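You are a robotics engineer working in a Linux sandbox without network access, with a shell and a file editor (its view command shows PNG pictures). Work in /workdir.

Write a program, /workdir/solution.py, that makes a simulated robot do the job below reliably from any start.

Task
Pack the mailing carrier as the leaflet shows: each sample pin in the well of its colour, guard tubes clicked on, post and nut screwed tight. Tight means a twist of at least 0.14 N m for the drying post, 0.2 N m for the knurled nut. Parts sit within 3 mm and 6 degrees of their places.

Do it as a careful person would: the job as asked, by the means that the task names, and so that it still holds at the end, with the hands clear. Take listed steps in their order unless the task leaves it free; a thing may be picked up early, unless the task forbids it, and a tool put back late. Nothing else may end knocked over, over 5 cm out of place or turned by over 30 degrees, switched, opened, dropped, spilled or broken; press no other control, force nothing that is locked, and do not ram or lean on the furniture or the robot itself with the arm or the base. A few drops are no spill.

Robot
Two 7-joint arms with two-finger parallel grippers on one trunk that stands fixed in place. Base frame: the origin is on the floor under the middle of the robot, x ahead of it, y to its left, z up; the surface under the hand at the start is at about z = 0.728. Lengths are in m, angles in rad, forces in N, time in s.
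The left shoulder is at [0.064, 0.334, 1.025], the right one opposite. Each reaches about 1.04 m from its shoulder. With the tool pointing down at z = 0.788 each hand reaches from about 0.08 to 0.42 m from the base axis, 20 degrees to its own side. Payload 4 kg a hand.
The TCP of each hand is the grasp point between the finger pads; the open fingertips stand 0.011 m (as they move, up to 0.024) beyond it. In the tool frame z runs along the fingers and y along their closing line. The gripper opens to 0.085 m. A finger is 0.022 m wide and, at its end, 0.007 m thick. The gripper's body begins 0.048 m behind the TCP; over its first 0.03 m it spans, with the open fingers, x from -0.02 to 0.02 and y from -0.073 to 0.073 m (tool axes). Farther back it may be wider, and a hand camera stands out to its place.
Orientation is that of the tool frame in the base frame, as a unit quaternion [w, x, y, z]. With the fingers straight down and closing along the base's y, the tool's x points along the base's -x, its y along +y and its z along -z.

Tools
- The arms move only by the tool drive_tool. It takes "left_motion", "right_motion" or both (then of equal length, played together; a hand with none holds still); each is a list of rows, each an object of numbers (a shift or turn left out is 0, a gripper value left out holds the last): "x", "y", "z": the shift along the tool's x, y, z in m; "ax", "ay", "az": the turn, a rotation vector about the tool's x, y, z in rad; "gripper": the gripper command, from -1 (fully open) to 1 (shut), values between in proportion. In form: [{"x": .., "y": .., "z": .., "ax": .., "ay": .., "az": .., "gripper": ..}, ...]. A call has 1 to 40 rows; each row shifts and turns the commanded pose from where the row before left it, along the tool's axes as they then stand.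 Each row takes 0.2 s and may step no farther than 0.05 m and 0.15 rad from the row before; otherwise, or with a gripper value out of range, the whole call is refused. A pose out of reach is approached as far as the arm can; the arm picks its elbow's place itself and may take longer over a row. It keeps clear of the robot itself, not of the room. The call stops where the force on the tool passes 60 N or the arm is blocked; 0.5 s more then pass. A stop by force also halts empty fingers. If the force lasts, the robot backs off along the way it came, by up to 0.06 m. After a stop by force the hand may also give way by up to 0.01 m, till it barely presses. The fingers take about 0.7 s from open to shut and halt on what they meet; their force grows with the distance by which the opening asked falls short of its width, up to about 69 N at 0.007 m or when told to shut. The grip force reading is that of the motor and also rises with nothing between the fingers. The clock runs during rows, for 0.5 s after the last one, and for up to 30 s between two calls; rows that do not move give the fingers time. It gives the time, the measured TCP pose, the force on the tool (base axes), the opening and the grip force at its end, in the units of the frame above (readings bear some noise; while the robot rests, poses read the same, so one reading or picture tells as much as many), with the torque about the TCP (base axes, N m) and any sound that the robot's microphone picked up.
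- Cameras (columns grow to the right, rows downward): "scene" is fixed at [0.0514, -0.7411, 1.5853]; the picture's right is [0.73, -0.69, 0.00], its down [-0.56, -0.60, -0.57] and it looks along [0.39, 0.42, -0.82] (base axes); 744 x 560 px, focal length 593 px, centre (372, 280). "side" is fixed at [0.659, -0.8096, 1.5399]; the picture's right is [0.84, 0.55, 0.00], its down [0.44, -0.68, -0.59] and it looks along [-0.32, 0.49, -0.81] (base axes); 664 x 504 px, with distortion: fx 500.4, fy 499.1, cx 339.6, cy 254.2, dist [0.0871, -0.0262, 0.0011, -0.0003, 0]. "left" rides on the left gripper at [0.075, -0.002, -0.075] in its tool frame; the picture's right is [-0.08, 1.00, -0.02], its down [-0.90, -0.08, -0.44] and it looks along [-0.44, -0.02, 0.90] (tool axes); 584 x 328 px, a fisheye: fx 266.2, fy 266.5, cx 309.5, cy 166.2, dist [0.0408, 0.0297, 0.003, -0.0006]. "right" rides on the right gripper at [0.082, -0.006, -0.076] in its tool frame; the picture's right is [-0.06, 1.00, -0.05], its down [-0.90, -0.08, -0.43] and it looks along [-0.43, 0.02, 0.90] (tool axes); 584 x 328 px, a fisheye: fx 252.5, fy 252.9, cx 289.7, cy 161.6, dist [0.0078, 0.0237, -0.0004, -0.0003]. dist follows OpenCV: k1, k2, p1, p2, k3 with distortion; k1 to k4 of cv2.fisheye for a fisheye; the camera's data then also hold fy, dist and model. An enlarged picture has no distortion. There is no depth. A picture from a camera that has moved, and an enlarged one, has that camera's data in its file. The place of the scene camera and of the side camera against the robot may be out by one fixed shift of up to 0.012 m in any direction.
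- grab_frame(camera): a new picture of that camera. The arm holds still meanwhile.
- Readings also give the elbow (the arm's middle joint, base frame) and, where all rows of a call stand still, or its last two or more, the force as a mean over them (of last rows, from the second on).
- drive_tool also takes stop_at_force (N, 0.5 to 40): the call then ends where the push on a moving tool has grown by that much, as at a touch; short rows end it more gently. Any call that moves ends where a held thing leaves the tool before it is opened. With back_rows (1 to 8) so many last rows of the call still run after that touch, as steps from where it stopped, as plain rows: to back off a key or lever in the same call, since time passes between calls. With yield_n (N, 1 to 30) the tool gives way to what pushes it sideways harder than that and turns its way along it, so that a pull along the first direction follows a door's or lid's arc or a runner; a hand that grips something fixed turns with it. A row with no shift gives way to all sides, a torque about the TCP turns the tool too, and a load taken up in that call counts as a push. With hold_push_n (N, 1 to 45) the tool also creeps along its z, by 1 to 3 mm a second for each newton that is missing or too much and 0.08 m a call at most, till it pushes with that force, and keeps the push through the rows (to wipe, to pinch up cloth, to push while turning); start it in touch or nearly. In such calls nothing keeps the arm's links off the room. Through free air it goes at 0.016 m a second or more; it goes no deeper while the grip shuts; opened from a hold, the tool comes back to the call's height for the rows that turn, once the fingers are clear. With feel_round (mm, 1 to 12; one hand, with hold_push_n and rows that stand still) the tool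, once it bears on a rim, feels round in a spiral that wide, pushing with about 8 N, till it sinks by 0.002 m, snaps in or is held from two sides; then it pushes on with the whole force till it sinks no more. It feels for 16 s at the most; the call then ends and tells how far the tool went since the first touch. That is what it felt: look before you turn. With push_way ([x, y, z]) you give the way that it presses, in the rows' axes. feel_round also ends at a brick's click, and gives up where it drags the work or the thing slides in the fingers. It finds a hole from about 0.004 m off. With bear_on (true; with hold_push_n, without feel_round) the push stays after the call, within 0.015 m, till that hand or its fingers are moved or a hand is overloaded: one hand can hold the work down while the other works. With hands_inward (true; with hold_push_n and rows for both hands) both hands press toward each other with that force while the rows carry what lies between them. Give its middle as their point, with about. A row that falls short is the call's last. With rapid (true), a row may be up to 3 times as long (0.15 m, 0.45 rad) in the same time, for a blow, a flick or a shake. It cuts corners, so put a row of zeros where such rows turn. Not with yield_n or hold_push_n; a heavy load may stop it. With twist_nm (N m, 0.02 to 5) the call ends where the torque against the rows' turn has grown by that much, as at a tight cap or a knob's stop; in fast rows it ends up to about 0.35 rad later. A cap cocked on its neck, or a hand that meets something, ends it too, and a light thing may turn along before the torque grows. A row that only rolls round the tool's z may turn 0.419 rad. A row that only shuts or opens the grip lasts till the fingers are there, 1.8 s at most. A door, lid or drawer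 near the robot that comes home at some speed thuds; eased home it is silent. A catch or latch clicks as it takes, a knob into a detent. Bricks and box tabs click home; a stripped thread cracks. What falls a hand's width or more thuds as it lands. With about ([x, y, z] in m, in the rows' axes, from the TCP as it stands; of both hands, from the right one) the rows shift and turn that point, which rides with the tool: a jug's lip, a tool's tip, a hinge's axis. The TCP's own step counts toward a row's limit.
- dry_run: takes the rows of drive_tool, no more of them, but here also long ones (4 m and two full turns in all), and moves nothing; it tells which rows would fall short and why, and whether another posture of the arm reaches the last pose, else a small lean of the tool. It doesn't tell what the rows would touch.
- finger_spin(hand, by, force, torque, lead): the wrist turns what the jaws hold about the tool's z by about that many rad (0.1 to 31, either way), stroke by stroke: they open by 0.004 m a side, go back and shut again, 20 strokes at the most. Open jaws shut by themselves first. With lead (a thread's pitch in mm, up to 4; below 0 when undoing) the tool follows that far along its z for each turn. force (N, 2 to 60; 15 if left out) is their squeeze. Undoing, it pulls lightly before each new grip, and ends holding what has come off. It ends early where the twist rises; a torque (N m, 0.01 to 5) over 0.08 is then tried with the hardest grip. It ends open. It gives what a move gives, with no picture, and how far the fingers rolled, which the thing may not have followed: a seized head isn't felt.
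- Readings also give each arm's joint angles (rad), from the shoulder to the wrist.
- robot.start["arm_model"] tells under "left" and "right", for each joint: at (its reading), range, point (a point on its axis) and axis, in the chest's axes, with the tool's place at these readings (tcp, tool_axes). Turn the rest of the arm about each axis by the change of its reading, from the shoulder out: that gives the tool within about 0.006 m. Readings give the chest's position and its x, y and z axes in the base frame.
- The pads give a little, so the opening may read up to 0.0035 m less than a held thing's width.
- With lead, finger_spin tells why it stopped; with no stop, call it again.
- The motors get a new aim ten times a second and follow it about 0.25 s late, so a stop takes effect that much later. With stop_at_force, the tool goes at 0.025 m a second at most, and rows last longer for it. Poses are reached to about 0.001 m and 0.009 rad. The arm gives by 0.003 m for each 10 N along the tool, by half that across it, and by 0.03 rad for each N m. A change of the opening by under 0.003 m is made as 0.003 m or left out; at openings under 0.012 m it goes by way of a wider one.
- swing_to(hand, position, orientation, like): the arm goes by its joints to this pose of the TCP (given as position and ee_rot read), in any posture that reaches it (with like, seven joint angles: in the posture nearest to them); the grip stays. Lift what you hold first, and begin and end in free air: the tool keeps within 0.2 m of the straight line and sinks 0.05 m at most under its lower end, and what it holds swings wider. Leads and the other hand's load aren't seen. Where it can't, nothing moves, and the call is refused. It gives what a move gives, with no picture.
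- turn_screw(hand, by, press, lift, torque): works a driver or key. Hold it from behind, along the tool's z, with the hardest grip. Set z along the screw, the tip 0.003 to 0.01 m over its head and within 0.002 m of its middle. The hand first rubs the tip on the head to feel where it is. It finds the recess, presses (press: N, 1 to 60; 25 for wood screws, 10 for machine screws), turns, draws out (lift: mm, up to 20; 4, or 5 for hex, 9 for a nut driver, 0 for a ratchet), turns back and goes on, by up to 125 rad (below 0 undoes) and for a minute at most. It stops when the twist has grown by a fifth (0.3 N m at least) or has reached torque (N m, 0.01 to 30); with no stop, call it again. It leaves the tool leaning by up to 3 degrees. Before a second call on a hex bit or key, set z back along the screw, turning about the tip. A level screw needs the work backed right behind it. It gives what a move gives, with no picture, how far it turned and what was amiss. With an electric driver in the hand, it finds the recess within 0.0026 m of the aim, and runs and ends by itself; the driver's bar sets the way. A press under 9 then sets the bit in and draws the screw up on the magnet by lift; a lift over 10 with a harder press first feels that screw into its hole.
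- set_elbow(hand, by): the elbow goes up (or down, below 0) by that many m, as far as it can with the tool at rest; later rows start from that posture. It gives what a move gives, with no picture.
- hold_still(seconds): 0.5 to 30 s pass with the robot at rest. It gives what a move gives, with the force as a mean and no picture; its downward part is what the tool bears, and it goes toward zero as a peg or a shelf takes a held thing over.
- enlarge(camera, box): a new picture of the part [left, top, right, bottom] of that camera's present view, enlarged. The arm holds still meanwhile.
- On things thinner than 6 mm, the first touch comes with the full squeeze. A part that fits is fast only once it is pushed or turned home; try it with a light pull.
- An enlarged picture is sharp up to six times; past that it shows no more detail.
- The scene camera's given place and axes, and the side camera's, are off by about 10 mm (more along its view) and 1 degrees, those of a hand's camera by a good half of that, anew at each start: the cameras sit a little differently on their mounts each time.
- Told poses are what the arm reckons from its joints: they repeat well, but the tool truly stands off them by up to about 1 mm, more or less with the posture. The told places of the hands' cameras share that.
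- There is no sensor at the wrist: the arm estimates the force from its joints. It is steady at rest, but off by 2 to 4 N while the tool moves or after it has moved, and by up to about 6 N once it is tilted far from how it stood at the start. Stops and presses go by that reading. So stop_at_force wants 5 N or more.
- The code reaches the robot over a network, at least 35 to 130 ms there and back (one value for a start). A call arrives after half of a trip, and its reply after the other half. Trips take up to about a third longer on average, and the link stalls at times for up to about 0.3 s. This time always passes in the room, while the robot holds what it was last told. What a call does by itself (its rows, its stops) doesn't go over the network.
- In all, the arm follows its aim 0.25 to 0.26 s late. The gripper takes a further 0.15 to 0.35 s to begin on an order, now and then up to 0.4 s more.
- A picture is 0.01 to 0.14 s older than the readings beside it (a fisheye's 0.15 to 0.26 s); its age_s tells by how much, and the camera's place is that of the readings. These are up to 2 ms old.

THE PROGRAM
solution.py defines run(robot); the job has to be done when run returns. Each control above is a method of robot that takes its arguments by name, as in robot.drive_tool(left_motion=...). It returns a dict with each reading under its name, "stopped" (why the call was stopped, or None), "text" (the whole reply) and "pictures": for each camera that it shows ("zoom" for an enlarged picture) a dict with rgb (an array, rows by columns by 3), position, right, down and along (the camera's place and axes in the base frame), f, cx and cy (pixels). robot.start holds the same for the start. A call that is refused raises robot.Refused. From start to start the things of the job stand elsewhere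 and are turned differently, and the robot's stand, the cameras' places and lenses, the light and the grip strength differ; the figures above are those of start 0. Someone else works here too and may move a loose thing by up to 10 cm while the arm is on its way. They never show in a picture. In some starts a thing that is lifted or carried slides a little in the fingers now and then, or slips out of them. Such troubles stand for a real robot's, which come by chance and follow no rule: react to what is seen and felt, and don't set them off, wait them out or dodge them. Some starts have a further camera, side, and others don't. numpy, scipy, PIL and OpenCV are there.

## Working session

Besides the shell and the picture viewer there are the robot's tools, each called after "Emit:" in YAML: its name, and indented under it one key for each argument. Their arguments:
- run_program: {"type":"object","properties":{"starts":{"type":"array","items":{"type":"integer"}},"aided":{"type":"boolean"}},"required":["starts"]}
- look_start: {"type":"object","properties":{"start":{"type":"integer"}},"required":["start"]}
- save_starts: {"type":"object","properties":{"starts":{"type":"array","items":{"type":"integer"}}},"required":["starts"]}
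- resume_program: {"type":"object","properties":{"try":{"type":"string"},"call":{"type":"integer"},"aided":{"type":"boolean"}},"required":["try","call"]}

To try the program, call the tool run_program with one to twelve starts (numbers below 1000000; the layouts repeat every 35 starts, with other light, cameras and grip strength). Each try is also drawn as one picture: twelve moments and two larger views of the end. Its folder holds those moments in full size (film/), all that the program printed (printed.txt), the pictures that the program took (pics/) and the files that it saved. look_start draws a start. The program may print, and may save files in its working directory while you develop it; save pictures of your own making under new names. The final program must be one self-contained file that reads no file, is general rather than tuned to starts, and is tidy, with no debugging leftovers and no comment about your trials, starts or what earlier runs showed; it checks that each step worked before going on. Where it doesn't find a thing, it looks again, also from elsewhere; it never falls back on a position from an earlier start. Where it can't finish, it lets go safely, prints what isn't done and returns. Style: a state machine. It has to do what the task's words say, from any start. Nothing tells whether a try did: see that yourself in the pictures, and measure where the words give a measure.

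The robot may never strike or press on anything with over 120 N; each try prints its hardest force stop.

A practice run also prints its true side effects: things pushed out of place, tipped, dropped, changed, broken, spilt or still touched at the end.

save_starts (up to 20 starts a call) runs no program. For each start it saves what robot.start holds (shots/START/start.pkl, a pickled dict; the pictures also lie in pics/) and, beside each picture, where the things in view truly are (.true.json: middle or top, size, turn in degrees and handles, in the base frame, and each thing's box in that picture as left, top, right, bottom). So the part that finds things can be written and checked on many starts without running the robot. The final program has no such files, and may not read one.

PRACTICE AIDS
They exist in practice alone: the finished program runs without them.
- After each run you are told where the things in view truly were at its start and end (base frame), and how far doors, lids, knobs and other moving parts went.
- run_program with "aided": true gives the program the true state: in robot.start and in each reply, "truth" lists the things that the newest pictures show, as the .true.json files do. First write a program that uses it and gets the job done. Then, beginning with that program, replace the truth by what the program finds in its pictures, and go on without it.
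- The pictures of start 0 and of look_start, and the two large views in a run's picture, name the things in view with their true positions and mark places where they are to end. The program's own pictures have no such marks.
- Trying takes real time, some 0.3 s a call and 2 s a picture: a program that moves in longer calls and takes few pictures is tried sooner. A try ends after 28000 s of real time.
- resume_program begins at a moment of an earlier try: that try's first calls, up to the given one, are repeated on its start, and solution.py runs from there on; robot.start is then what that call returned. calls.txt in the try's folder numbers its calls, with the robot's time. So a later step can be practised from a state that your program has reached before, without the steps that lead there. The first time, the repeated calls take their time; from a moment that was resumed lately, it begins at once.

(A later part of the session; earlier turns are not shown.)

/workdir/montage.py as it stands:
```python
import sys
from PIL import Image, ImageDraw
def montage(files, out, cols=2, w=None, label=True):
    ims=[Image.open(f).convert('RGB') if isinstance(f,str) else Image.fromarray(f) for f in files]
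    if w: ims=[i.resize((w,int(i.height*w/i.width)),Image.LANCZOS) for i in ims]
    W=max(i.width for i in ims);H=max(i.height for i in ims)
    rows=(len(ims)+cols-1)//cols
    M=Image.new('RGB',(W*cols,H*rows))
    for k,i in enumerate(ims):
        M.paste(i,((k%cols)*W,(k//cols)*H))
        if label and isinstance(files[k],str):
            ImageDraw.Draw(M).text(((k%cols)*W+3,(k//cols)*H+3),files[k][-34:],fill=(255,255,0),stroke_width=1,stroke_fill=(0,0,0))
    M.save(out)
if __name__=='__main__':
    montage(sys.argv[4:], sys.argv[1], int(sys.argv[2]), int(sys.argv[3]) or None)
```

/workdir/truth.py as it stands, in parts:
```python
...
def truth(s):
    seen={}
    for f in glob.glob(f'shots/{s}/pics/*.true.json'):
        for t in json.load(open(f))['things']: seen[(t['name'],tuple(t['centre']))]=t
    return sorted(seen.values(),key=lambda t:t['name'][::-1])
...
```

```bash
cd /workdir && cat src/50_arm.py src/60_cell.py hooks.py exp.py dev.py
```

```text
# ---------------------------------------------------------------------------------------------
# The arms
# ---------------------------------------------------------------------------------------------

class Chain:
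    """An arm reduced to shoulder, elbow and wrist: close enough to plan postures with."""

    LOW = np.array([-2.6, -0.6, -3.0, 0.36, -1.9, -1.9, -2.8])
    HIGH = np.array([2.6, 2.05, 3.0, 2.35, 1.9, 1.9, 2.8])

    def __init__(self, model, chest):
        link, points, axes = Pose(np.array(chest), np.eye(3)), [], []
        for angle, point, axis in zip(model["at"], np.array(model["point"]), np.array(model["axis"])):
            points.append(link.outward(point))
            axes.append(link.R @ unit(axis))
            link = link.turned(turn(-angle * axes[-1]), points[-1])
        stretched = link @ Pose(np.array(model["tcp"]), np.array(model["tool_axes"]).T)
        self.axes = np.round(axes)
        self.signs = self.axes.sum(axis=1)
        self.shoulder = flat(points[0]) + UP * points[1][2]
        self.links = np.diff([points[1][2], points[3][2], points[5][2], stretched.p[2]])
        self.stretched = Rotation.from_matrix(stretched.R).as_matrix()

    def forward(self, joints):
        p, R = self.shoulder, np.eye(3)
        for index, (angle, axis) in enumerate(zip(joints, self.axes)):
            R = R @ turn(angle * axis)
            if index % 2:
                p = p + R[:, 2] * self.links[index // 2]
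        return Pose(p, R @ self.stretched)

    def posture(self, tool):
        """Elbow-up joint angles for the pose, with room left to the joints' ends, or None."""
        upper, fore, hand = self.links
        wrist = tool.p - hand * tool.axis - self.shoulder
        span = length(wrist)
        bend = (span ** 2 - upper ** 2 - fore ** 2) / (2 * upper * fore)
        if abs(bend) > 1:
            return None
        swing, elbow = azimuth_of(wrist), np.arccos(bend)
        lean = np.arccos(wrist[2] / span) - np.arctan2(fore * np.sin(elbow), upper + fore * bend)
        rest = (turn(UP * swing) @ turn([0, lean + elbow, 0])).T @ tool.R @ self.stretched.T
        for side in (1, -1):
            joints = self.signs * [swing, lean, 0, elbow, azimuth_of(side * rest[:, 2]),
                                   side * np.arccos(np.clip(rest[2, 2], -1, 1)),
                                   np.arctan2(side * rest[2, 1], -side * rest[2, 0])]
            locked = abs(joints[5]) < 0.35 and abs(joints[4]) > 0.9
            if not locked and (joints > self.LOW).all() and (joints < self.HIGH).all():
                return joints
        return None

    def strain(self, *tools):
        """How awkward the poses are for the arm; infinite when one is out of reach."""
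        worst = 0.0
        for tool in tools:
            joints = self.posture(tool)
            if joints is None:
                return np.inf
            share = (2 * joints - self.LOW - self.HIGH) / (self.HIGH - self.LOW)
            worst = max(worst, float((share ** 6).sum()))
        return worst


class Arm:
    """One arm with its gripper and camera."""

    def __init__(self, robot, side):
        self.robot, self.side = robot, side
        self.chain = Chain(robot.start["arm_model"][side], robot.start["chest position"])
        self.lens = robot.start["pictures"][side]
        self.aim = None
        self.note(robot.start)
        self.mounts = [self.tool.inverse() @ camera_pose(self.lens)]
        self.told_mount = self.mounts[0]
        self.correction = Pose(np.zeros(3), np.eye(3))

    @property
    def mount(self):
        """Where the camera truly sits in the tool frame."""
        return self.told_mount @ self.correction

    def boxes(self, opening=None):
        return hand_boxes(self.opening if opening is None else opening, self.mount.p)

    def note(self, reply):
        """Takes in a reply's readings. The commanded pose is not told, so it is tracked from them."""
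        position, quaternion, joints, force, moment, self.opening, self.squeeze = (
            np.array(reply[f"{self.side}_{name}"]) for name in
            ("position", "ee_rot", "joint angles", "force", "moment", "opening", "finger_force"))
        self.reply, self.joints, self.force, self.moment = reply, joints, force, moment
        self.tool = Pose(position, Rotation.from_quat(np.roll(quaternion, -1)).as_matrix())
        on_track = (self.aim is not None and length(self.aim.p - position) < 1.8 * MM
                    and length(turn_vector(self.aim.R.T @ self.tool.R)) < 0.014)
        self.aim = self.aim.toward(self.tool, 0.35) if on_track else self.tool
        return reply

    def command(self, name, **arguments):
        try:
            return getattr(self.robot, name)(**arguments)
        except self.robot.Refused as refusal:
            raise Setback(f"{name} was refused: {refusal}") from refusal

    def drive(self, rows, **options):
        """Plays the rows. Returns whether they all ran."""
        for first in range(0, len(rows), 40):
            chunk = rows[first:first + 40]
            reply = self.command("drive_tool", **{f"{self.side}_motion": chunk}, **options)
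            for row in chunk:
                self.aim = self.aim @ Pose(np.array([row.get(k, 0.0) for k in ("x", "y", "z")]),
                                           turn([row.get(k, 0.0) for k in ("ax", "ay", "az")]))
            self.note(reply)
            if reply["stopped"] or "out of reach" in reply["text"]:
                return False
        return True

    def rows_through(self, poses, step, turn_step=0.14):
        """Evenly paced rows along the line from the commanded pose through the poses."""
        poses = [self.aim, *poses]
        marks = np.cumsum([0] + [max(length(b.p - a.p) / step, length(turn_vector(a.R.T @ b.R)) / turn_step,
                                     1e-6) for a, b in itertools.pairwise(poses)])
        places = np.interp(np.linspace(0, marks[-1], int(np.ceil(marks[-1])) + 1), marks, range(len(poses)))
        stops = [poses[i].toward(poses[i + 1], place - i)
                 for place, i in zip(places, np.minimum(places.astype(int), len(poses) - 2))]
        steps = (a.inverse() @ b for a, b in itertools.pairwise(stops))
        return [dict(zip(("x", "y", "z", "ax", "ay", "az"), map(float, [*s.p, *turn_vector(s.R)])))
                for s in steps]

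    def move(self, *poses, step=0.03, **options):
        return self.drive(self.rows_through(poses, step), **options)

    def rise(self, height, step=0.03):
        return self.move(self.aim.shifted(UP * height), step=step)

    def swing(self, pose, joints):
        quaternion = np.roll(Rotation.from_matrix(pose.R).as_quat(), 1)
        reply = self.command("swing_to", hand=self.side, position=pose.p.tolist(),
                             orientation=quaternion.tolist(), like=joints.tolist())
        self.aim = pose
        return not self.note(reply)["stopped"]

    @staticmethod
    def grip_row(opening):
        return {"gripper": float(np.clip(1 - 2 * opening / 0.085, -1, 1))}

    def grip(self, opening):
        self.drive([self.grip_row(opening)])

    def look(self, point, radius):
        """An enlarged picture of the ball around point, or None if the camera does not see it."""
        ray = (self.tool @ self.mount).inward(point)
        aside = np.tan(np.arcsin(min(radius / length(ray), 0.8))) * heading(around(12))
        rim = lens_pixels(self.lens, (aside + UP) @ turn_onto(UP, unit(ray)).T)
        size = np.array(self.lens["rgb"].shape[1::-1])
        low, high = np.clip(rim.min(axis=0), 0, size), np.clip(rim.max(axis=0), 0, size)
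        if angle_between(ray, UP) > 58 * DEG or (high - low).min() < 0.4 * np.ptp(rim, axis=0).min():
            return None
        half = np.maximum((high - low) / 2, size[0] / 12)
        middle = np.clip((low + high) / 2, half, size - half)
        box = [int(round(edge)) for edge in (*(middle - half), *(middle + half))]
        data = self.command("enlarge", camera=self.side, box=box)["pictures"]["zoom"]
        self.mounts.append(self.tool.inverse() @ camera_pose(data))
        self.told_mount = self.told_mount.toward(self.mounts[-1], 1 / len(self.mounts))
        return self.posed(data, self.opening)

    def posed(self, data, opening):
        told = camera_pose(data)
        return Picture(data, told @ self.correction, told @ self.told_mount.inverse(),
                       self.boxes(opening)[:9])

    def viewpoint(self, point, azimuth, tilt, distance, aside=0.0):
        """The tool pose that has point in the middle of the picture, or that many rad beside it."""
        R = tool_turn(azimuth + azimuth_of(point - self.chain.shoulder), tilt)
        return Pose(point - R @ self.mount.outward(turn([0, aside, 0]) @ UP * distance), R)


def tool_turn(azimuth, tilt):
    """Fingers down with the camera toward azimuth; a positive tilt raises the camera's side."""
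    x = heading(azimuth)
    return np.column_stack([x, np.cross(x, UP), -UP]) @ turn([0, tilt, 0])


# ---------------------------------------------------------------------------------------------
# The work cell: what stands where, and how the arms get about in it
# ---------------------------------------------------------------------------------------------

@dataclass(eq=False)
class Part:
    kind: str
    pose: Pose
    hue: float = 0.0
    on_base: Pose | None = None


class Cell:
    """The robot's two arms and its knowledge of the table."""

    def __init__(self, robot):
        self.robot = robot
        self.arms = [Arm(robot, "right"), Arm(robot, "left")]
        self.shapes, self.scale, self.table = SHAPES, 1.0, ROUGH_TABLE_HEIGHT
        self.base = None
        self.parts = []
        self.clutter = self.unknown_ground()

    def unknown_ground(self):
        """Stand-in obstacles until the table is mapped: low things anywhere, the leaflet behind."""
        points = np.array([(x, y, self.table + 0.125) for x in np.arange(0.2, 1.2, 0.015)
                           for y in np.arange(-0.7, 0.7, 0.015)])
        if self.base is None:
            return points + UP * 0.08
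        away = flat(points - self.base.pose.p)
        rise = np.clip((length(away) - 0.09) / np.tan(20 * DEG) - 0.125, 0, 0.135)
        points[:, 2] += rise * (np.abs(azimuth_of(away)) < 95 * DEG)
        return points[length(away) > 0.09]

    def obstacles(self, *without):
        skins = [part.pose.outward(self.shapes[part.kind].skin)
                 for part in self.parts if part not in without]
        return np.vstack([self.clutter, *skins])

    def gaps(self, tool, boxes, obstacles):
        """For each box of a hand at that pose, the distance to the obstacles and to the table."""
        upward = tool.R[2]
        lowest = tool.p[2] + np.minimum(boxes[:, 0] * upward, boxes[:, 1] * upward).sum(axis=1)
        points = tool.inward(obstacles[obstacles[:, 2] > lowest.min() - 0.03])
        near = ((points > boxes[:, 0].min(axis=0) - 0.03) & (points < boxes[:, 1].max(axis=0) + 0.03))
        return np.minimum(box_gaps(points[near.all(axis=1)], boxes), 0.03), lowest - self.table

    def route(self, arm, goal, joints, boxes, obstacles):
        """The lowest clear way to goal. It follows the joints, so that the wrist never winds up."""
        count = 2 + int(max(np.abs(joints - arm.joints).max() / 0.1, length(goal.p - arm.aim.p) / 0.012))
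        shares = np.linspace(0, 1, count)
        model = [arm.chain.forward(arm.joints + share * (joints - arm.joints)) for share in shares]
        first, last = model[0].inverse() @ arm.aim, model[-1].inverse() @ goal
        poses = [pose @ first.toward(last, share) for pose, share in zip(model, shares)]
        heights = np.linspace(arm.aim.p[2], goal.p[2], count)
        for i, pose in enumerate(poses):
            from_end = min(length(flat(pose.p - end.p)) + 0.1 * length(turn_vector(end.R.T @ pose.R))
                           for end in (arm.aim, goal))
            margin = min(0.02, 0.4 * from_end)
            while margin > 0.5 * MM and np.min(self.gaps(
                    Pose(flat(pose.p) + UP * heights[i], pose.R), boxes, obstacles)) < margin:
                heights[i] += 0.01
        heights = np.minimum(np.maximum.accumulate(heights), np.maximum.accumulate(heights[::-1])[::-1])
        heights = np.max([heights, np.r_[heights[1:], 0], np.r_[0, heights[:-1]]], axis=0)
        return [Pose(flat(pose.p) + UP * z, pose.R) for pose, z in zip(poses, heights)] + [goal]

    def travel(self, arm, goal, load=None, opening=None):
        """Takes the hand to goal through free air. load is what it holds."""
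        for other in self.arms:
            if other is not arm:
                self.park(other)
        self.go(arm, goal, load, opening)

    def go(self, arm, goal, load=None, opening=None):
        joints = arm.chain.posture(goal)
        if joints is None:
            raise Setback("a pose is out of the arm's reach")
        boxes = arm.boxes(max(arm.opening, opening or 0.0))
        obstacles = self.obstacles(load.part) if load else self.obstacles()
        if load:
            skin = load.in_hand.outward(self.shapes[load.part.kind].skin)
            boxes = np.vstack([boxes, [[skin.min(axis=0), skin.max(axis=0)]]])
        rows = arm.rows_through(self.route(arm, goal, joints, boxes, obstacles), 0.03 if load else 0.04)
        if opening is not None:
            rows[0].update(arm.grip_row(opening))
        if arm.drive(rows) and (load or np.abs(arm.joints - joints).max() < 0.7):
            return
        if arm.reply["stopped"]:
            raise Setback(arm.reply["stopped"])
        safe = UP * (self.table + 0.26)
        arm.rise(max(safe[2] - arm.aim.p[2], 0.0))
        above = next(pose for pose in (goal.shifted(UP * max(safe[2] - goal.p[2], 0.0) * share)
                                       for share in (1, 0.7, 0.4, 0)) if arm.chain.posture(pose) is not None)
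        if not (arm.swing(above, arm.chain.posture(above)) and arm.move(goal)):
            raise Setback("the arm did not get to its goal")

    def park(self, arm):
        """Draws an arm back in front of its own shoulder, out of the other's way."""
        outward = np.sign(arm.chain.shoulder[1]) * 25 * DEG
        rest = Pose(flat(arm.chain.shoulder) + 0.28 * heading(outward) + UP * (ROUGH_TABLE_HEIGHT + 0.33),
                    tool_turn(outward, 0.0))
        if length(arm.tool.p - rest.p) > 0.02:
            self.go(arm, rest)

    def viewpoints(self, arm, point, tilts, distances, asides=(0.0,)):
        """Reachable, clear tool poses from which the arm's camera looks at point."""
        obstacles, boxes = self.obstacles(), arm.boxes()
        for view in itertools.product(wrapped(around(12)), np.multiply(tilts, DEG), distances, asides):
            pose = arm.viewpoint(point, *view)
            if arm.chain.strain(pose) < 1.5 and np.min(self.gaps(pose, boxes, obstacles)) > 0.015:
                yield pose

    def look_down(self, point, distance):
        """Brings whichever camera does it best over point. Returns that arm."""
        def cost(choice):
            arm, pose = choice
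            return (4 * angle_between((pose @ arm.mount).axis, -UP) + arm.chain.strain(pose)
                    + 0.1 * np.abs(arm.chain.posture(pose) - arm.joints).max()
                    + 0.6 * length(pose.p - arm.tool.p))

        choices = [(arm, pose) for arm in self.arms
                   for pose in self.viewpoints(arm, point, (-10, 8, 25, 40, 55), [distance])]
        if not choices:
            raise Setback("no camera can be brought over a place")
        arm, pose = min(choices, key=cost)
        self.travel(arm, pose, opening=0.085)
        return arm




# ---- dev hooks ----
import pickle, time, traceback
np.set_printoptions(precision=4, suppress=True, linewidth=200)
PICS = []
_look = Arm.look
def _logged_look(self, point, radius):
    pic = _look(self, point, radius)
    if pic is not None:
        d = {k: v for k, v in pic.data.items() if k != 'rgb'}
        PICS.append(dict(n=self.robot.last_zoom, side=self.side, data=d, cam=(pic.camera.p, pic.camera.R), tool=(pic.tool.p, pic.tool.R), opening=float(self.opening), point=point, radius=radius,
                         by=[f.name for f in traceback.extract_stack()[-5:-1]]))
        pic.n = self.robot.last_zoom
    return pic
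Arm.look = _logged_look
class Spy:
    def __init__(s, robot):
        s._r = robot; s.start = robot.start; s.Refused = robot.Refused; s.n = 0; s.t = 0; s.real = {}; s.log = open('spy.txt', 'w'); s.last_zoom = 0; s.truth = robot.start.get('truth')
    def __getattr__(s, name):
        def call(**kw):
            t = time.time(); s.n += 1
            try: r = getattr(s._r, name)(**kw)
            except s.Refused as e:
                print(s.n, name, 'REFUSED', e, file=s.log, flush=True); raise
            s.real[name] = s.real.get(name, 0) + time.time() - t; s.t = r.get('time', s.t)
            if r.get('truth'): s.truth = r['truth']
            if r['pictures']: s.last_zoom += 1
            h = kw.get('hand') or kw.get('camera') or ('left' if 'left_motion' in kw else 'right')
            by = [f.name for f in traceback.extract_stack()[-7:-2] if f.name not in ('drive', 'move', '_logged_look', 'wrapper')][-3:]
            args = {k: (len(v) if k.endswith('motion') else v) for k, v in kw.items() if k not in ('hand', 'camera', 'like', 'orientation')}
            if h + '_position' in r:
                extra = [l for l in r['text'].split('\n') if not l.startswith(('left_', 'right_', 'chest', 'time', 'truth')) and 'joints allow' not in l]
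                info = f"p {r[h+'_position']} F {r[h+'_force']} M {r[h+'_moment']} w {r[h+'_opening']} {r[h+'_finger_force']} q {np.round(r[h+'_joint angles'],1).tolist()} {extra or ''}"
            else: info = f'pic {s.last_zoom}'
            print(s.n, s.t, '/'.join(by), name, h[0], args, info, file=s.log, flush=True)
            return r
        return call
def finish_dev(robot, t0, extra=None):
    pickle.dump((PICS, extra), open('pics.pkl', 'wb'))
    print('real', round(time.time() - t0), {k: round(v) for k, v in robot.real.items()}, 'cpu', round(time.process_time()))
def run(robot):
    t0=time.time(); robot=Spy(robot); P=Packer(robot); cell=P.cell
    try:
        P.find_base(); P.calibrate()
        print(cell.base.pose.p, cell.scale, [(a.correction.p*1e3, turn_vector(a.correction.R)*1e3) for a in cell.arms], robot.t)
        B=cell.base.pose.p
        st=[(-0.17,0.15),(0.12,0.15),(0.12,-0.25),(-0.17,-0.25)]
        if length(cell.arms[0].tool.p-B)<length(cell.arms[1].tool.p-B): st=st[::-1]
        for dx,dy in st:
            c=B+[dx,dy,0]; arm=cell.look_down(c,0.42)
            for ox,oy in itertools.product((-.11,.11),repeat=2): arm.look(c+[ox,oy,0],0.125)
            home=arm.aim
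            for d in ([0,0,0],[-0.05,0,0],[0,0.05*np.sign(-dy),0]):
                if any(d): arm.move(home.shifted(np.array(d)))
                arm.look(c,0.24)
    except Exception: traceback.print_exc()
    finish_dev(robot,t0,dict(scale=cell.scale,base=(cell.base.pose.p,cell.base.pose.R)))
import glob, pickle, sys, time
for _f in sorted(glob.glob('/workdir/src/*.py')): exec(compile(open(_f).read(), _f, 'exec'))
from montage import montage
np.set_printoptions(precision=3,suppress=True,linewidth=200)
def draw(pic, items, text='', up=1):
    im=cv2.resize((255*(pic.rgb/255.)**0.7).astype(np.uint8),None,fx=up,fy=up,interpolation=cv2.INTER_CUBIC)
    for shape,pose in items:
        fin=max(0.3*MM/pic.pixel_size(pose.p),1.5)
        m=match_edges(pic,shape,pose,fin,())
        if m is None: continue
        for u,o,d in zip(pic.pixels(m[0]),m[2],m[3]):
            cv2.circle(im,tuple(np.round(((u+.5)*up-.5)*16).astype(int).tolist()),14,(0,255,0) if d>0 and abs(o)<0.6*fin else (255,0,255),-1,cv2.LINE_AA,4)
    cv2.putText(im,text,(5,24),0,0.8,(0,0,0),4); cv2.putText(im,text,(5,24),0,0.8,(255,255,0),2)
    return im
```

```bash
cd /workdir && cat src/*.py hooks.py exp.py > solution.py && python3 -c "import solution" && cat truth.py montage.py && python3 -c "
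from truth import truth
import json
for t in truth(1): print(t)
" | head -40
```

```text
import json,glob,sys
def truth(s):
    seen={}
    for f in glob.glob(f'shots/{s}/pics/*.true.json'):
        for t in json.load(open(f))['things']: seen[(t['name'],tuple(t['centre']))]=t
    return sorted(seen.values(),key=lambda t:t['name'][::-1])
if __name__=='__main__':
    for t in truth(sys.argv[1]): print(t['name'],t['centre'],t['yaw'],t['tilt'],t['foot_top_z'])
import sys
from PIL import Image, ImageDraw
def montage(files, out, cols=2, w=None, label=True):
    ims=[Image.open(f).convert('RGB') if isinstance(f,str) else Image.fromarray(f) for f in files]
    if w: ims=[i.resize((w,int(i.height*w/i.width)),Image.LANCZOS) for i in ims]
    W=max(i.width for i in ims);H=max(i.height for i in ims)
    rows=(len(ims)+cols-1)//cols
    M=Image.new('RGB',(W*cols,H*rows))
    for k,i in enumerate(ims):
        M.paste(i,((k%cols)*W,(k//cols)*H))
        if label and isinstance(files[k],str):
            ImageDraw.Draw(M).text(((k%cols)*W+3,(k//cols)*H+3),files[k][-34:],fill=(255,255,0),stroke_width=1,stroke_fill=(0,0,0))
    M.save(out)
if __name__=='__main__':
    montage(sys.argv[4:], sys.argv[1], int(sys.argv[2]), int(sys.argv[3]) or None)
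{'name': 'guard tube', 'centre': [0.493, -0.287, 0.751], 'size': [0.024, 0.024, 0.035], 'yaw': 72.0, 'tilt': 90, 'foot_top_z': [0.739, 0.762], 'box': [1, 112, 25, 135]}
{'name': 'guard tube', 'centre': [0.565, -0.22, 0.751], 'size': [0.024, 0.024, 0.035], 'yaw': 4.0, 'tilt': 90, 'foot_top_z': [0.739, 0.762], 'box': [42, 146, 63, 172]}
{'name': 'guard tube', 'centre': [0.766, -0.17, 0.751], 'size': [0.024, 0.024, 0.035], 'yaw': 25.0, 'tilt': 90, 'foot_top_z': [0.739, 0.762], 'box': [106, 241, 129, 264]}
{'name': 'guard tube', 'centre': [0.756, -0.36, 0.76], 'size': [0.024, 0.024, 0.035], 'yaw': -116.0, 'tilt': 90, 'foot_top_z': [0.748, 0.772], 'box': [35, 240, 56, 259]}
{'name': 'guard tube', 'centre': [0.602, -0.301, 0.76], 'size': [0.024, 0.024, 0.035], 'yaw': 116.0, 'tilt': 90, 'foot_top_z': [0.748, 0.772], 'box': [19, 174, 38, 196]}
{'name': 'guard tube', 'centre': [0.615, -0.405, 0.751], 'size': [0.024, 0.024, 0.035], 'yaw': 110.0, 'tilt': 90, 'foot_top_z': [0.739, 0.762], 'box': [-5, 182, 13, 201]}
{'name': 'carrier base', 'centre': [0.604, -0.101, 0.756], 'size': [0.148, 0.148, 0.034], 'yaw': -65.0, 'tilt': 0, 'foot_top_z': [0.739, 0.773], 'box': [75, 122, 162, 217]}
{'name': 'red sample pin', 'centre': [0.338, -0.096, 0.762], 'size': [0.024, 0.024, 0.047], 'yaw': -59.0, 'tilt': 0, 'foot_top_z': [0.739, 0.786], 'box': [51, -24, 88, 10]}
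{'name': 'orange sample pin', 'centre': [0.433, -0.195, 0.762], 'size': [0.024, 0.024, 0.047], 'yaw': -78.0, 'tilt': 0, 'foot_top_z': [0.739, 0.786], 'box': [19, 66, 46, 89]}
{'name': 'purple sample pin', 'centre': [0.586, 0.176, 0.762], 'size': [0.024, 0.024, 0.047], 'yaw': 83.0, 'tilt': 0, 'foot_top_z': [0.739, 0.786], 'box': [287, 136, 305, 157]}
{'name': 'blue sample pin', 'centre': [0.464, -0.158, 0.762], 'size': [0.024, 0.024, 0.047], 'yaw': -134.0, 'tilt': 0, 'foot_top_z': [0.739, 0.786], 'box': [41, 81, 68, 104]}
{'name': 'green sample pin', 'centre': [0.325, 0.021, 0.762], 'size': [0.024, 0.024, 0.047], 'yaw': -89.0, 'tilt': 0, 'foot_top_z': [0.739, 0.786], 'box': [133, -57, 166, -28]}
{'name': 'yellow sample pin', 'centre': [0.67, 0.009, 0.762], 'size': [0.024, 0.024, 0.047], 'yaw': -48.0, 'tilt': 0, 'foot_top_z': [0.739, 0.786], 'box': [180, 197, 198, 222]}
{'name': 'sealing washer', 'centre': [0.713, -0.036, 0.743], 'size': [0.028, 0.028, 0.009], 'yaw': -152.0, 'tilt': 0, 'foot_top_z': [0.739, 0.748], 'box': [164, 217, 181, 235]}
{'name': 'carrier cover', 'centre': [0.847, -0.259, 0.788], 'size': [0.136, 0.136, 0.098], 'yaw': 47.0, 'tilt': 0, 'foot_top_z': [0.739, 0.837], 'box': [51, 245, 139, 330]}
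{'name': 'drying post', 'centre': [0.506, 0.079, 0.812], 'size': [0.026, 0.026, 0.114], 'yaw': 92.0, 'tilt': 0, 'foot_top_z': [0.754, 0.869], 'box': [184, 84, 224, 128]}
```

Emit:
run_program:
  starts: [1]

```text
start 1: the program ran to its end; ended at 104 s after 78 calls; force stops 0; side effects: none; picture: runs/006_start1/film.png
truly, at the start (base frame, m): carrier base middle [0.604, -0.101, 0.756], turned -65.0 degrees; red sample pin middle [0.338, -0.096, 0.762], turned -59.0 degrees; yellow sample pin middle [0.67, 0.009, 0.762], turned -48.0 degrees; green sample pin middle [0.325, 0.021, 0.762], turned -89.0 degrees; blue sample pin middle [0.464, -0.158, 0.762], turned -134.0 degrees; orange sample pin middle [0.433, -0.195, 0.762], turned -78.0 degrees; purple sample pin middle [0.586, 0.176, 0.762], turned 83.0 degrees; carrier cover middle [0.847, -0.259, 0.788], turned 47.0 degrees; sealing washer middle [0.713, -0.036, 0.743], turned -152.0 degrees; guard tube middle [0.493, -0.287, 0.751], turned 72.0 degrees; guard tube middle [0.565, -0.22, 0.751], turned 4.0 degrees; guard tube middle [0.766, -0.17, 0.751], turned 25.0 degrees; guard tube middle [0.756, -0.36, 0.76], turned -116.0 degrees; guard tube middle [0.602, -0.301, 0.76], turned 116.0 degrees; guard tube middle [0.615, -0.405, 0.751], turned 110.0 degrees; drying post middle [0.506, 0.079, 0.812], turned 92.0 degrees
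truly, at the end (base frame, m): carrier base middle [0.604, -0.101, 0.756], turned -65.0 degrees; red sample pin middle [0.338, -0.096, 0.762], turned -59.0 degrees; yellow sample pin middle [0.67, 0.009, 0.762], turned -48.0 degrees; green sample pin middle [0.325, 0.021, 0.762], turned -89.0 degrees; blue sample pin middle [0.464, -0.158, 0.762], turned -134.0 degrees; orange sample pin middle [0.433, -0.195, 0.762], turned -78.0 degrees; purple sample pin middle [0.586, 0.176, 0.762], turned 83.0 degrees; carrier cover middle [0.847, -0.259, 0.788], turned 47.0 degrees; sealing washer middle [0.713, -0.036, 0.743], turned -152.0 degrees; guard tube middle [0.493, -0.287, 0.751], turned 72.0 degrees; guard tube middle [0.565, -0.22, 0.751], turned 4.0 degrees; guard tube middle [0.766, -0.17, 0.751], turned 25.0 degrees; guard tube middle [0.756, -0.36, 0.76], turned -116.0 degrees; guard tube middle [0.602, -0.301, 0.76], turned 116.0 degrees; guard tube middle [0.615, -0.405, 0.751], turned 110.0 degrees; drying post middle [0.506, 0.079, 0.812], turned 92.0 degrees
[ 0.6041 -0.1011  0.7394] 1.051592846786689 [(array([ 0.684 , -8.132 ,  9.4967]), array([-5.0018,  4.8793, -7.0997])), (array([-2.9438,  5.1353,  1.4601]), array([-2.2096, -1.0587,  5.2905]))] 74.2
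real 96 {'drive_tool': 61, 'enlarge': 29, 'swing_to': 3} cpu 4
```

```bash
cd /workdir && cut -c1-260 runs/006_start1/spy.txt | head -90; ls runs/006_start1/pics | head -20
```

```text
1 5.8 travel/park/go drive_tool l {'left_motion': 26} p [0.3134, 0.4481, 1.0597] F [-0.1, -1.6, 0.5] M [0.24, -0.11, -0.09] w 0.0851 0.0 q [-0.3, -0.1, 0.1, 1.9, 0.0, 1.3, 0.0] 
2 9.6 look_down/travel/go drive_tool r {'right_motion': 16} p [0.5654, -0.0596, 1.0434] F [0.6, 0.3, -0.5] M [-0.2, 0.04, 0.11] w 0.0851 0.0 q [-0.1, 0.5, -0.7, 1.4, 0.1, 0.9, 0.5] 
3 9.6 run/find_base/look enlarge r {'box': [160, 20, 448, 308]} pic 1
4 11.8 look_down/travel/go drive_tool r {'right_motion': 7} p [0.5583, -0.261, 1.0424] F [0.5, -0.6, -0.9] M [-0.03, 0.0, 0.01] w 0.0851 0.0 q [-0.2, 0.2, -0.4, 1.7, 0.1, 0.8, -0.1] 
5 11.8 run/find_base/look enlarge r {'box': [160, 21, 448, 310]} pic 2
6 16.9 calibrate/travel/go drive_tool r {'right_motion': 21} p [0.4796, -0.2891, 0.991] F [1.2, -0.4, 0.1] M [0.05, 0.15, 0.02] w 0.0851 0.1 q [0.1, 0.1, 0.1, 2.0, -0.2, 0.7, -2.6] 
7 16.9 run/calibrate/look enlarge r {'box': [328, 104, 446, 225]} pic 3
8 19.8 calibrate/travel/go drive_tool r {'right_motion': 10} p [0.4868, -0.0854, 1.064] F [0.8, -0.8, -0.6] M [0.09, 0.19, 0.09] w 0.0851 0.1 q [0.6, 0.6, -0.1, 1.0, 0.3, 1.8, -2.4] 
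9 19.8 run/calibrate/look enlarge r {'box': [162, 105, 279, 225]} pic 4
10 22.3 calibrate/travel/go drive_tool r {'right_motion': 8} p [0.603, 0.0443, 1.0443] F [0.8, -0.9, -0.5] M [0.09, -0.02, 0.04] w 0.0851 0.1 q [0.8, 0.9, -0.2, 0.8, 0.8, 1.6, -1.7] 
11 22.3 run/calibrate/look enlarge r {'box': [326, 104, 444, 224]} pic 5
12 25.6 calibrate/travel/go drive_tool r {'right_motion': 12} p [0.5262, -0.1543, 0.8898] F [-0.7, -0.4, 0.1] M [0.06, -0.06, -0.02] w 0.0851 0.1 q [-0.1, 0.6, -0.4, 1.7, -0.1, 0.7, -1.8] 
13 25.6 run/calibrate/look enlarge r {'box': [118, 58, 326, 270]} pic 6
14 31.1 calibrate/travel/go drive_tool r {'right_motion': 23} p [0.5285, -0.1139, 0.8978] F [0.1, -1.7, -1.0] M [0.3, -0.17, 0.07] w 0.0851 0.1 q [-0.4, 0.9, -1.2, 1.7, 0.7, 0.9, 0.5] 
15 32.8 travel/go/rise drive_tool r {'right_motion': 4} p [0.5274, -0.1132, 0.9906] F [-0.1, -2.3, -2.3] M [0.34, -0.01, 0.02] w 0.0851 0.0 q [-0.4, 0.8, -1.3, 1.5, 0.6, 1.1, 0.6] 
16 36.9 travel/go/swing swing_to r {'position': [0.5276605296856414, -0.11417418952627392, 0.99]} p [0.5279, -0.1143, 0.9905] F [0.7, -0.4, -1.2] M [0.12, 0.01, 0.04] w 0.0851 0.2 q [0.2, 0.4, -0.0, 1.5, -0.4, 1.1, 1.4] 
17 38.3 calibrate/travel/go drive_tool r {'right_motion': 4} p [0.5281, -0.1139, 0.898] F [0.6, -1.6, -1.5] M [0.15, 0.06, -0.04] w 0.0851 0.0 q [0.2, 0.6, -0.1, 1.7, -0.4, 0.8, 1.5] 
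18 38.3 run/calibrate/look enlarge r {'box': [281, 59, 490, 271]} pic 7
19 41.3 calibrate/travel/go drive_tool r {'right_motion': 10} p [0.53, 0.0894, 1.0041] F [1.2, 0.6, -2.7] M [-0.08, 0.09, -0.12] w 0.0851 0.0 q [0.9, 0.8, 0.0, 0.8, 0.3, 1.5, 1.6] 
20 41.3 run/calibrate/look enlarge r {'box': [162, 105, 279, 225]} pic 8
21 45.1 calibrate/travel/go drive_tool r {'right_motion': 11} p [0.698, -0.2231, 1.0447] F [2.7, -1.0, -0.3] M [0.1, 0.23, 0.17] w 0.0851 0.1 q [-0.2, 0.8, -0.2, 0.9, -0.6, 1.5, 1.6] 
22 45.1 run/calibrate/look enlarge r {'box': [162, 105, 280, 225]} pic 9
23 49.0 travel/park/go drive_tool r {'right_motion': 15} p [0.3126, -0.4478, 1.0585] F [0.0, -2.0, -2.8] M [0.2, 0.05, 0.05] w 0.0851 0.1 q [-0.2, -0.1, 0.3, 1.9, 0.0, 1.3, -0.0] 
24 54.0 calibrate/travel/go drive_tool l {'left_motion': 20} p [0.5159, -0.1189, 0.8917] F [0.6, -0.2, -0.6] M [0.13, 0.06, 0.01] w 0.0851 0.1 q [0.8, 0.9, 0.1, 0.9, -0.1, 1.3, -2.7] 
25 54.0 run/calibrate/look enlarge l {'box': [277, 57, 489, 271]} pic 10
26 57.5 calibrate/travel/go drive_tool l {'left_motion': 13} p [0.5549, -0.1806, 0.8863] F [-2.6, -0.3, -0.9] M [0.13, -0.42, 0.0] w 0.0851 0.1 q [1.1, 1.1, 0.2, 0.9, 0.6, 1.2, -1.6] 
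27 57.5 run/calibrate/look enlarge l {'box': [111, 59, 322, 272]} pic 11
28 59.5 calibrate/travel/go drive_tool l {'left_motion': 5} p [0.4777, -0.1812, 1.0458] F [-2.6, -0.4, -0.4] M [0.07, -0.47, 0.13] w 0.0851 0.0 q [1.1, 0.6, 0.0, 1.3, 0.7, 1.0, -1.3] 
29 59.5 run/calibrate/look enlarge l {'box': [156, 103, 275, 224]} pic 12
30 62.2 calibrate/travel/go drive_tool l {'left_motion': 8} p [0.6373, 0.061, 1.0314] F [-0.9, 0.8, -0.5] M [-0.18, -0.13, -0.04] w 0.0851 0.2 q [0.4, 0.9, -0.1, 0.5, 0.1, 1.7, -0.8] 
31 62.2 run/calibrate/look enlarge l {'box': [323, 103, 442, 224]} pic 13
32 66.9 calibrate/travel/go drive_tool l {'left_motion': 19} p [0.4189, -0.1833, 1.0081] F [-1.4, -0.4, -1.4] M [0.04, -0.35, -0.07] w 0.0851 0.1 q [1.1, 1.0, -0.3, 0.4, 0.5, 1.9, 1.2] 
33 66.9 run/calibrate/look enlarge l {'box': [156, 104, 275, 225]} pic 14
34 70.8 calibrate/travel/go drive_tool l {'left_motion': 11} p [0.7014, 0.0207, 1.0356] F [-1.3, 0.3, 2.9] M [0.11, -0.24, 0.19] w 0.0851 0.0 q [-0.1, 0.8, -0.6, 1.1, -0.1, 0.9, 1.0] 
35 70.8 run/calibrate/look enlarge l {'box': [322, 105, 441, 225]} pic 15
36 74.2 calibrate/travel/go drive_tool l {'left_motion': 9} p [0.576, -0.0504, 0.9039] F [1.7, 0.4, 0.8] M [-0.1, 0.0, -0.05] w 0.0851 0.1 q [0.3, 1.0, -0.6, 0.8, 0.2, 1.4, 1.6] 
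37 74.2 run/calibrate/look enlarge l {'box': [111, 58, 321, 271]} pic 16
38 79.8 travel/park/go drive_tool l {'left_motion': 21} p [0.3133, 0.4484, 1.0616] F [-0.1, 0.5, -1.0] M [-0.06, -0.05, -0.09] w 0.0851 0.2 q [-0.4, -0.1, 0.0, 1.9, 0.0, 1.3, -0.0] 
39 83.2 look_down/travel/go drive_tool r {'right_motion': 14} p [0.4199, 0.0237, 1.0598] F [0.5, -0.7, -0.4] M [0.03, -0.04, 0.02] w 0.0851 0.1 q [0.4, 0.3, -0.3, 1.6, -0.3, 0.9, 0.8] 
40 83.2 <module>/run/look enlarge r {'box': [181, 173, 338, 328]} pic 17
41 83.2 <module>/run/look enlarge r {'box': [137, 38, 296, 200]} pic 18
42 83.2 <module>/run/look enlarge r {'box': [313, 131, 467, 288]} pic 19
43 83.2 <module>/run/look enlarge r {'box': [270, 0, 430, 156]} pic 20
44 83.2 <module>/run/look enlarge r {'box': [136, 0, 472, 328]} pic 21
45 84.7 _run_code/<module>/run drive_tool r {'right_motion': 2} p [0.3691, 0.0229, 1.0604] F [1.5, -2.1, -0.8] M [0.35, 0.18, 0.09] w 0.0851 0.1 q [0.4, 0.2, -0.3, 1.7, -0.3, 0.9, 0.7] 
46 84.7 <module>/run/look enlarge r {'box': [169, 0, 501, 321]} pic 22
47 86.9 _run_code/<module>/run drive_tool r {'right_motion': 3} p [0.4199, -0.0278, 1.0602] F [1.6, 0.0, -0.2] M [-0.01, 0.07, -0.07] w 0.0851 0.1 q [0.3, 0.2, -0.2, 1.7, -0.3, 1.0, 0.9] 
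48 86.9 <module>/run/look enlarge r {'box': [126, 0, 462, 300]} pic 23
49 89.3 look_down/travel/go drive_tool r {'right_motion': 8} p [0.6954, 0.0411, 1.0615] F [1.4, -0.1, 0.3] M [-0.06, 0.25, 0.02] w 0.0851 0.0 q [0.6, 0.8, 0.1, 0.8, -0.1, 1.2, 0.0] 
50 89.3 <module>/run/look enlarge r {'box': [256, 178, 412, 328]} pic 24
51 89.3 <module>/run/look enlarge r {'box': [133, 115, 289, 274]} pic 25
52 89.3 <module>/run/look enlarge r {'box': [319, 54, 474, 213]} pic 26
53 89.3 <module>/run/look enlarge r {'box': [192, 0, 354, 149]} pic 27
54 89.3 <module>/run/look enlarge r {'box': [136, 0, 471, 328]} pic 28
55 91.0 _run_code/<module>/run drive_tool r {'right_motion': 2} p [0.6451, 0.0405, 1.0608] F [2.3, -0.7, -0.8] M [-0.04, 0.24, 0.09] w 0.0851 0.0 q [0.6, 0.6, 0.1, 1.0, -0.0, 1.1, -0.0] 
56 91.0 <module>/run/look enlarge r {'box': [150, 0, 484, 303]} pic 29
57 92.5 _run_code/<module>/run drive_tool r {'right_motion': 3} p [0.6952, -0.0091, 1.0612] F [2.2, 1.2, -1.6] M [-0.1, 0.02, 0.17] w 0.0851 0.0 q [0.5, 0.7, 0.1, 0.9, -0.1, 1.1, 0.1] 
58 92.5 <module>/run/look enlarge r {'box': [108, 0, 442, 317]} pic 30
59 95.0 look_down/travel/go drive_tool r {'right_motion': 9} p [0.6941, -0.3425, 1.0616] F [2.3, 0.5, -0.9] M [-0.06, 0.21, 0.05] w 0.0851 0.1 q [0.1, 0.5, 0.2, 1.3, -0.1, 1.0, 0.1] 
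60 95.0 <module>/run/look enlarge r {'box': [300, 148, 455, 304]} pic 31
61 95.0 <module>/run/look enlarge r {'box': [163, 160, 320, 316]} pic 32
62 95.0 <module>/run/look enlarge r {'box': [288, 10, 446, 168]} pic 33
63 95.0 <module>/run/look enlarge r {'box': [149, 20, 308, 180]} pic 34
64 95.0 <module>/run/look enlarge r {'box': [137, 0, 471, 328]} pic 35
65 96.7 _run_code/<module>/run drive_tool r {'right_motion': 2} p [0.6449, -0.3417, 1.0633] F [1.0, 0.2, -0.8] M [0.0, 0.05, -0.05] w 0.0851 0.1 q [0.1, 0.4, 0.2, 1.5, -0.1, 0.9, 0.1] 
66 96.7 <module>/run/look enlarge r {'box': [135, 0, 467, 299]} pic 36
67 98.2 _run_code/<module>/run drive_tool r {'right_motion': 3} p [0.6942, -0.2918, 1.0611] F [1.8, -0.8, -1.5] M [-0.03, 0.13, 0.07] w 0.0851 0.2 q [0.2, 0.5, 0.2, 1.3, -0.1, 1.0, -0.0] 
68 98.2 <module>/run/look enlarge r {'box': [170, 0, 501, 327]} pic 37
69 100.6 look_down/travel/go drive_tool r {'right_motion': 8} p [0.4143, -0.3278, 1.0615] F [1.0, 0.2, -1.6] M [-0.08, 0.24, -0.03] w 0.0851 0.0 q [0.6, -0.1, 0.3, 2.0, 0.4, 1.0, -1.1] 
70 100.6 <module>/run/look enlarge r {'box': [323, 101, 476, 258]} pic 38
71 100.6 <module>/run/look enlarge r {'box': [211, 184, 368, 328]} pic 39
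72 100.6 <module>/run/look enlarge r {'box': [238, 0, 399, 146]} pic 40
73 100.6 <module>/run/look enlarge r {'box': [128, 70, 285, 231]} pic 41
74 100.6 <module>/run/look enlarge r {'box': [137, 0, 471, 328]} pic 42
75 102.1 _run_code/<module>/run drive_tool r {'right_motion': 2} p [0.3643, -0.3283, 1.0611] F [0.2, -0.6, -2.3] M [0.0, -0.16, 0.08] w 0.0851 0.0 q [0.6, -0.2, 0.2, 2.1, 0.5, 1.1, -1.2] 
76 102.1 <module>/run/look enlarge r {'box': [117, 0, 451, 307]} pic 43
77 103.5 _run_code/<module>/run drive_tool r {'right_motion': 3} p [0.414, -0.2768, 1.0614] F [0.9, -0.2, -1.2] M [-0.05, 0.03, -0.14] w 0.0851 0.1 q [0.7, -0.1, 0.2, 2.0, 0.4, 1.1, -1.3] 
78 103.5 <module>/run/look enlarge r {'box': [163, 0, 495, 311]} pic 44
000_left.json
000_left.png
000_right.json
000_right.png
000_scene.json
000_scene.png
000_side.json
000_side.png
004_zoom.json
004_zoom.png
007_zoom.json
007_zoom.png
010_zoom.json
010_zoom.png
012_zoom.json
012_zoom.png
015_zoom.json
015_zoom.png
017_zoom.json
017_zoom.png
```

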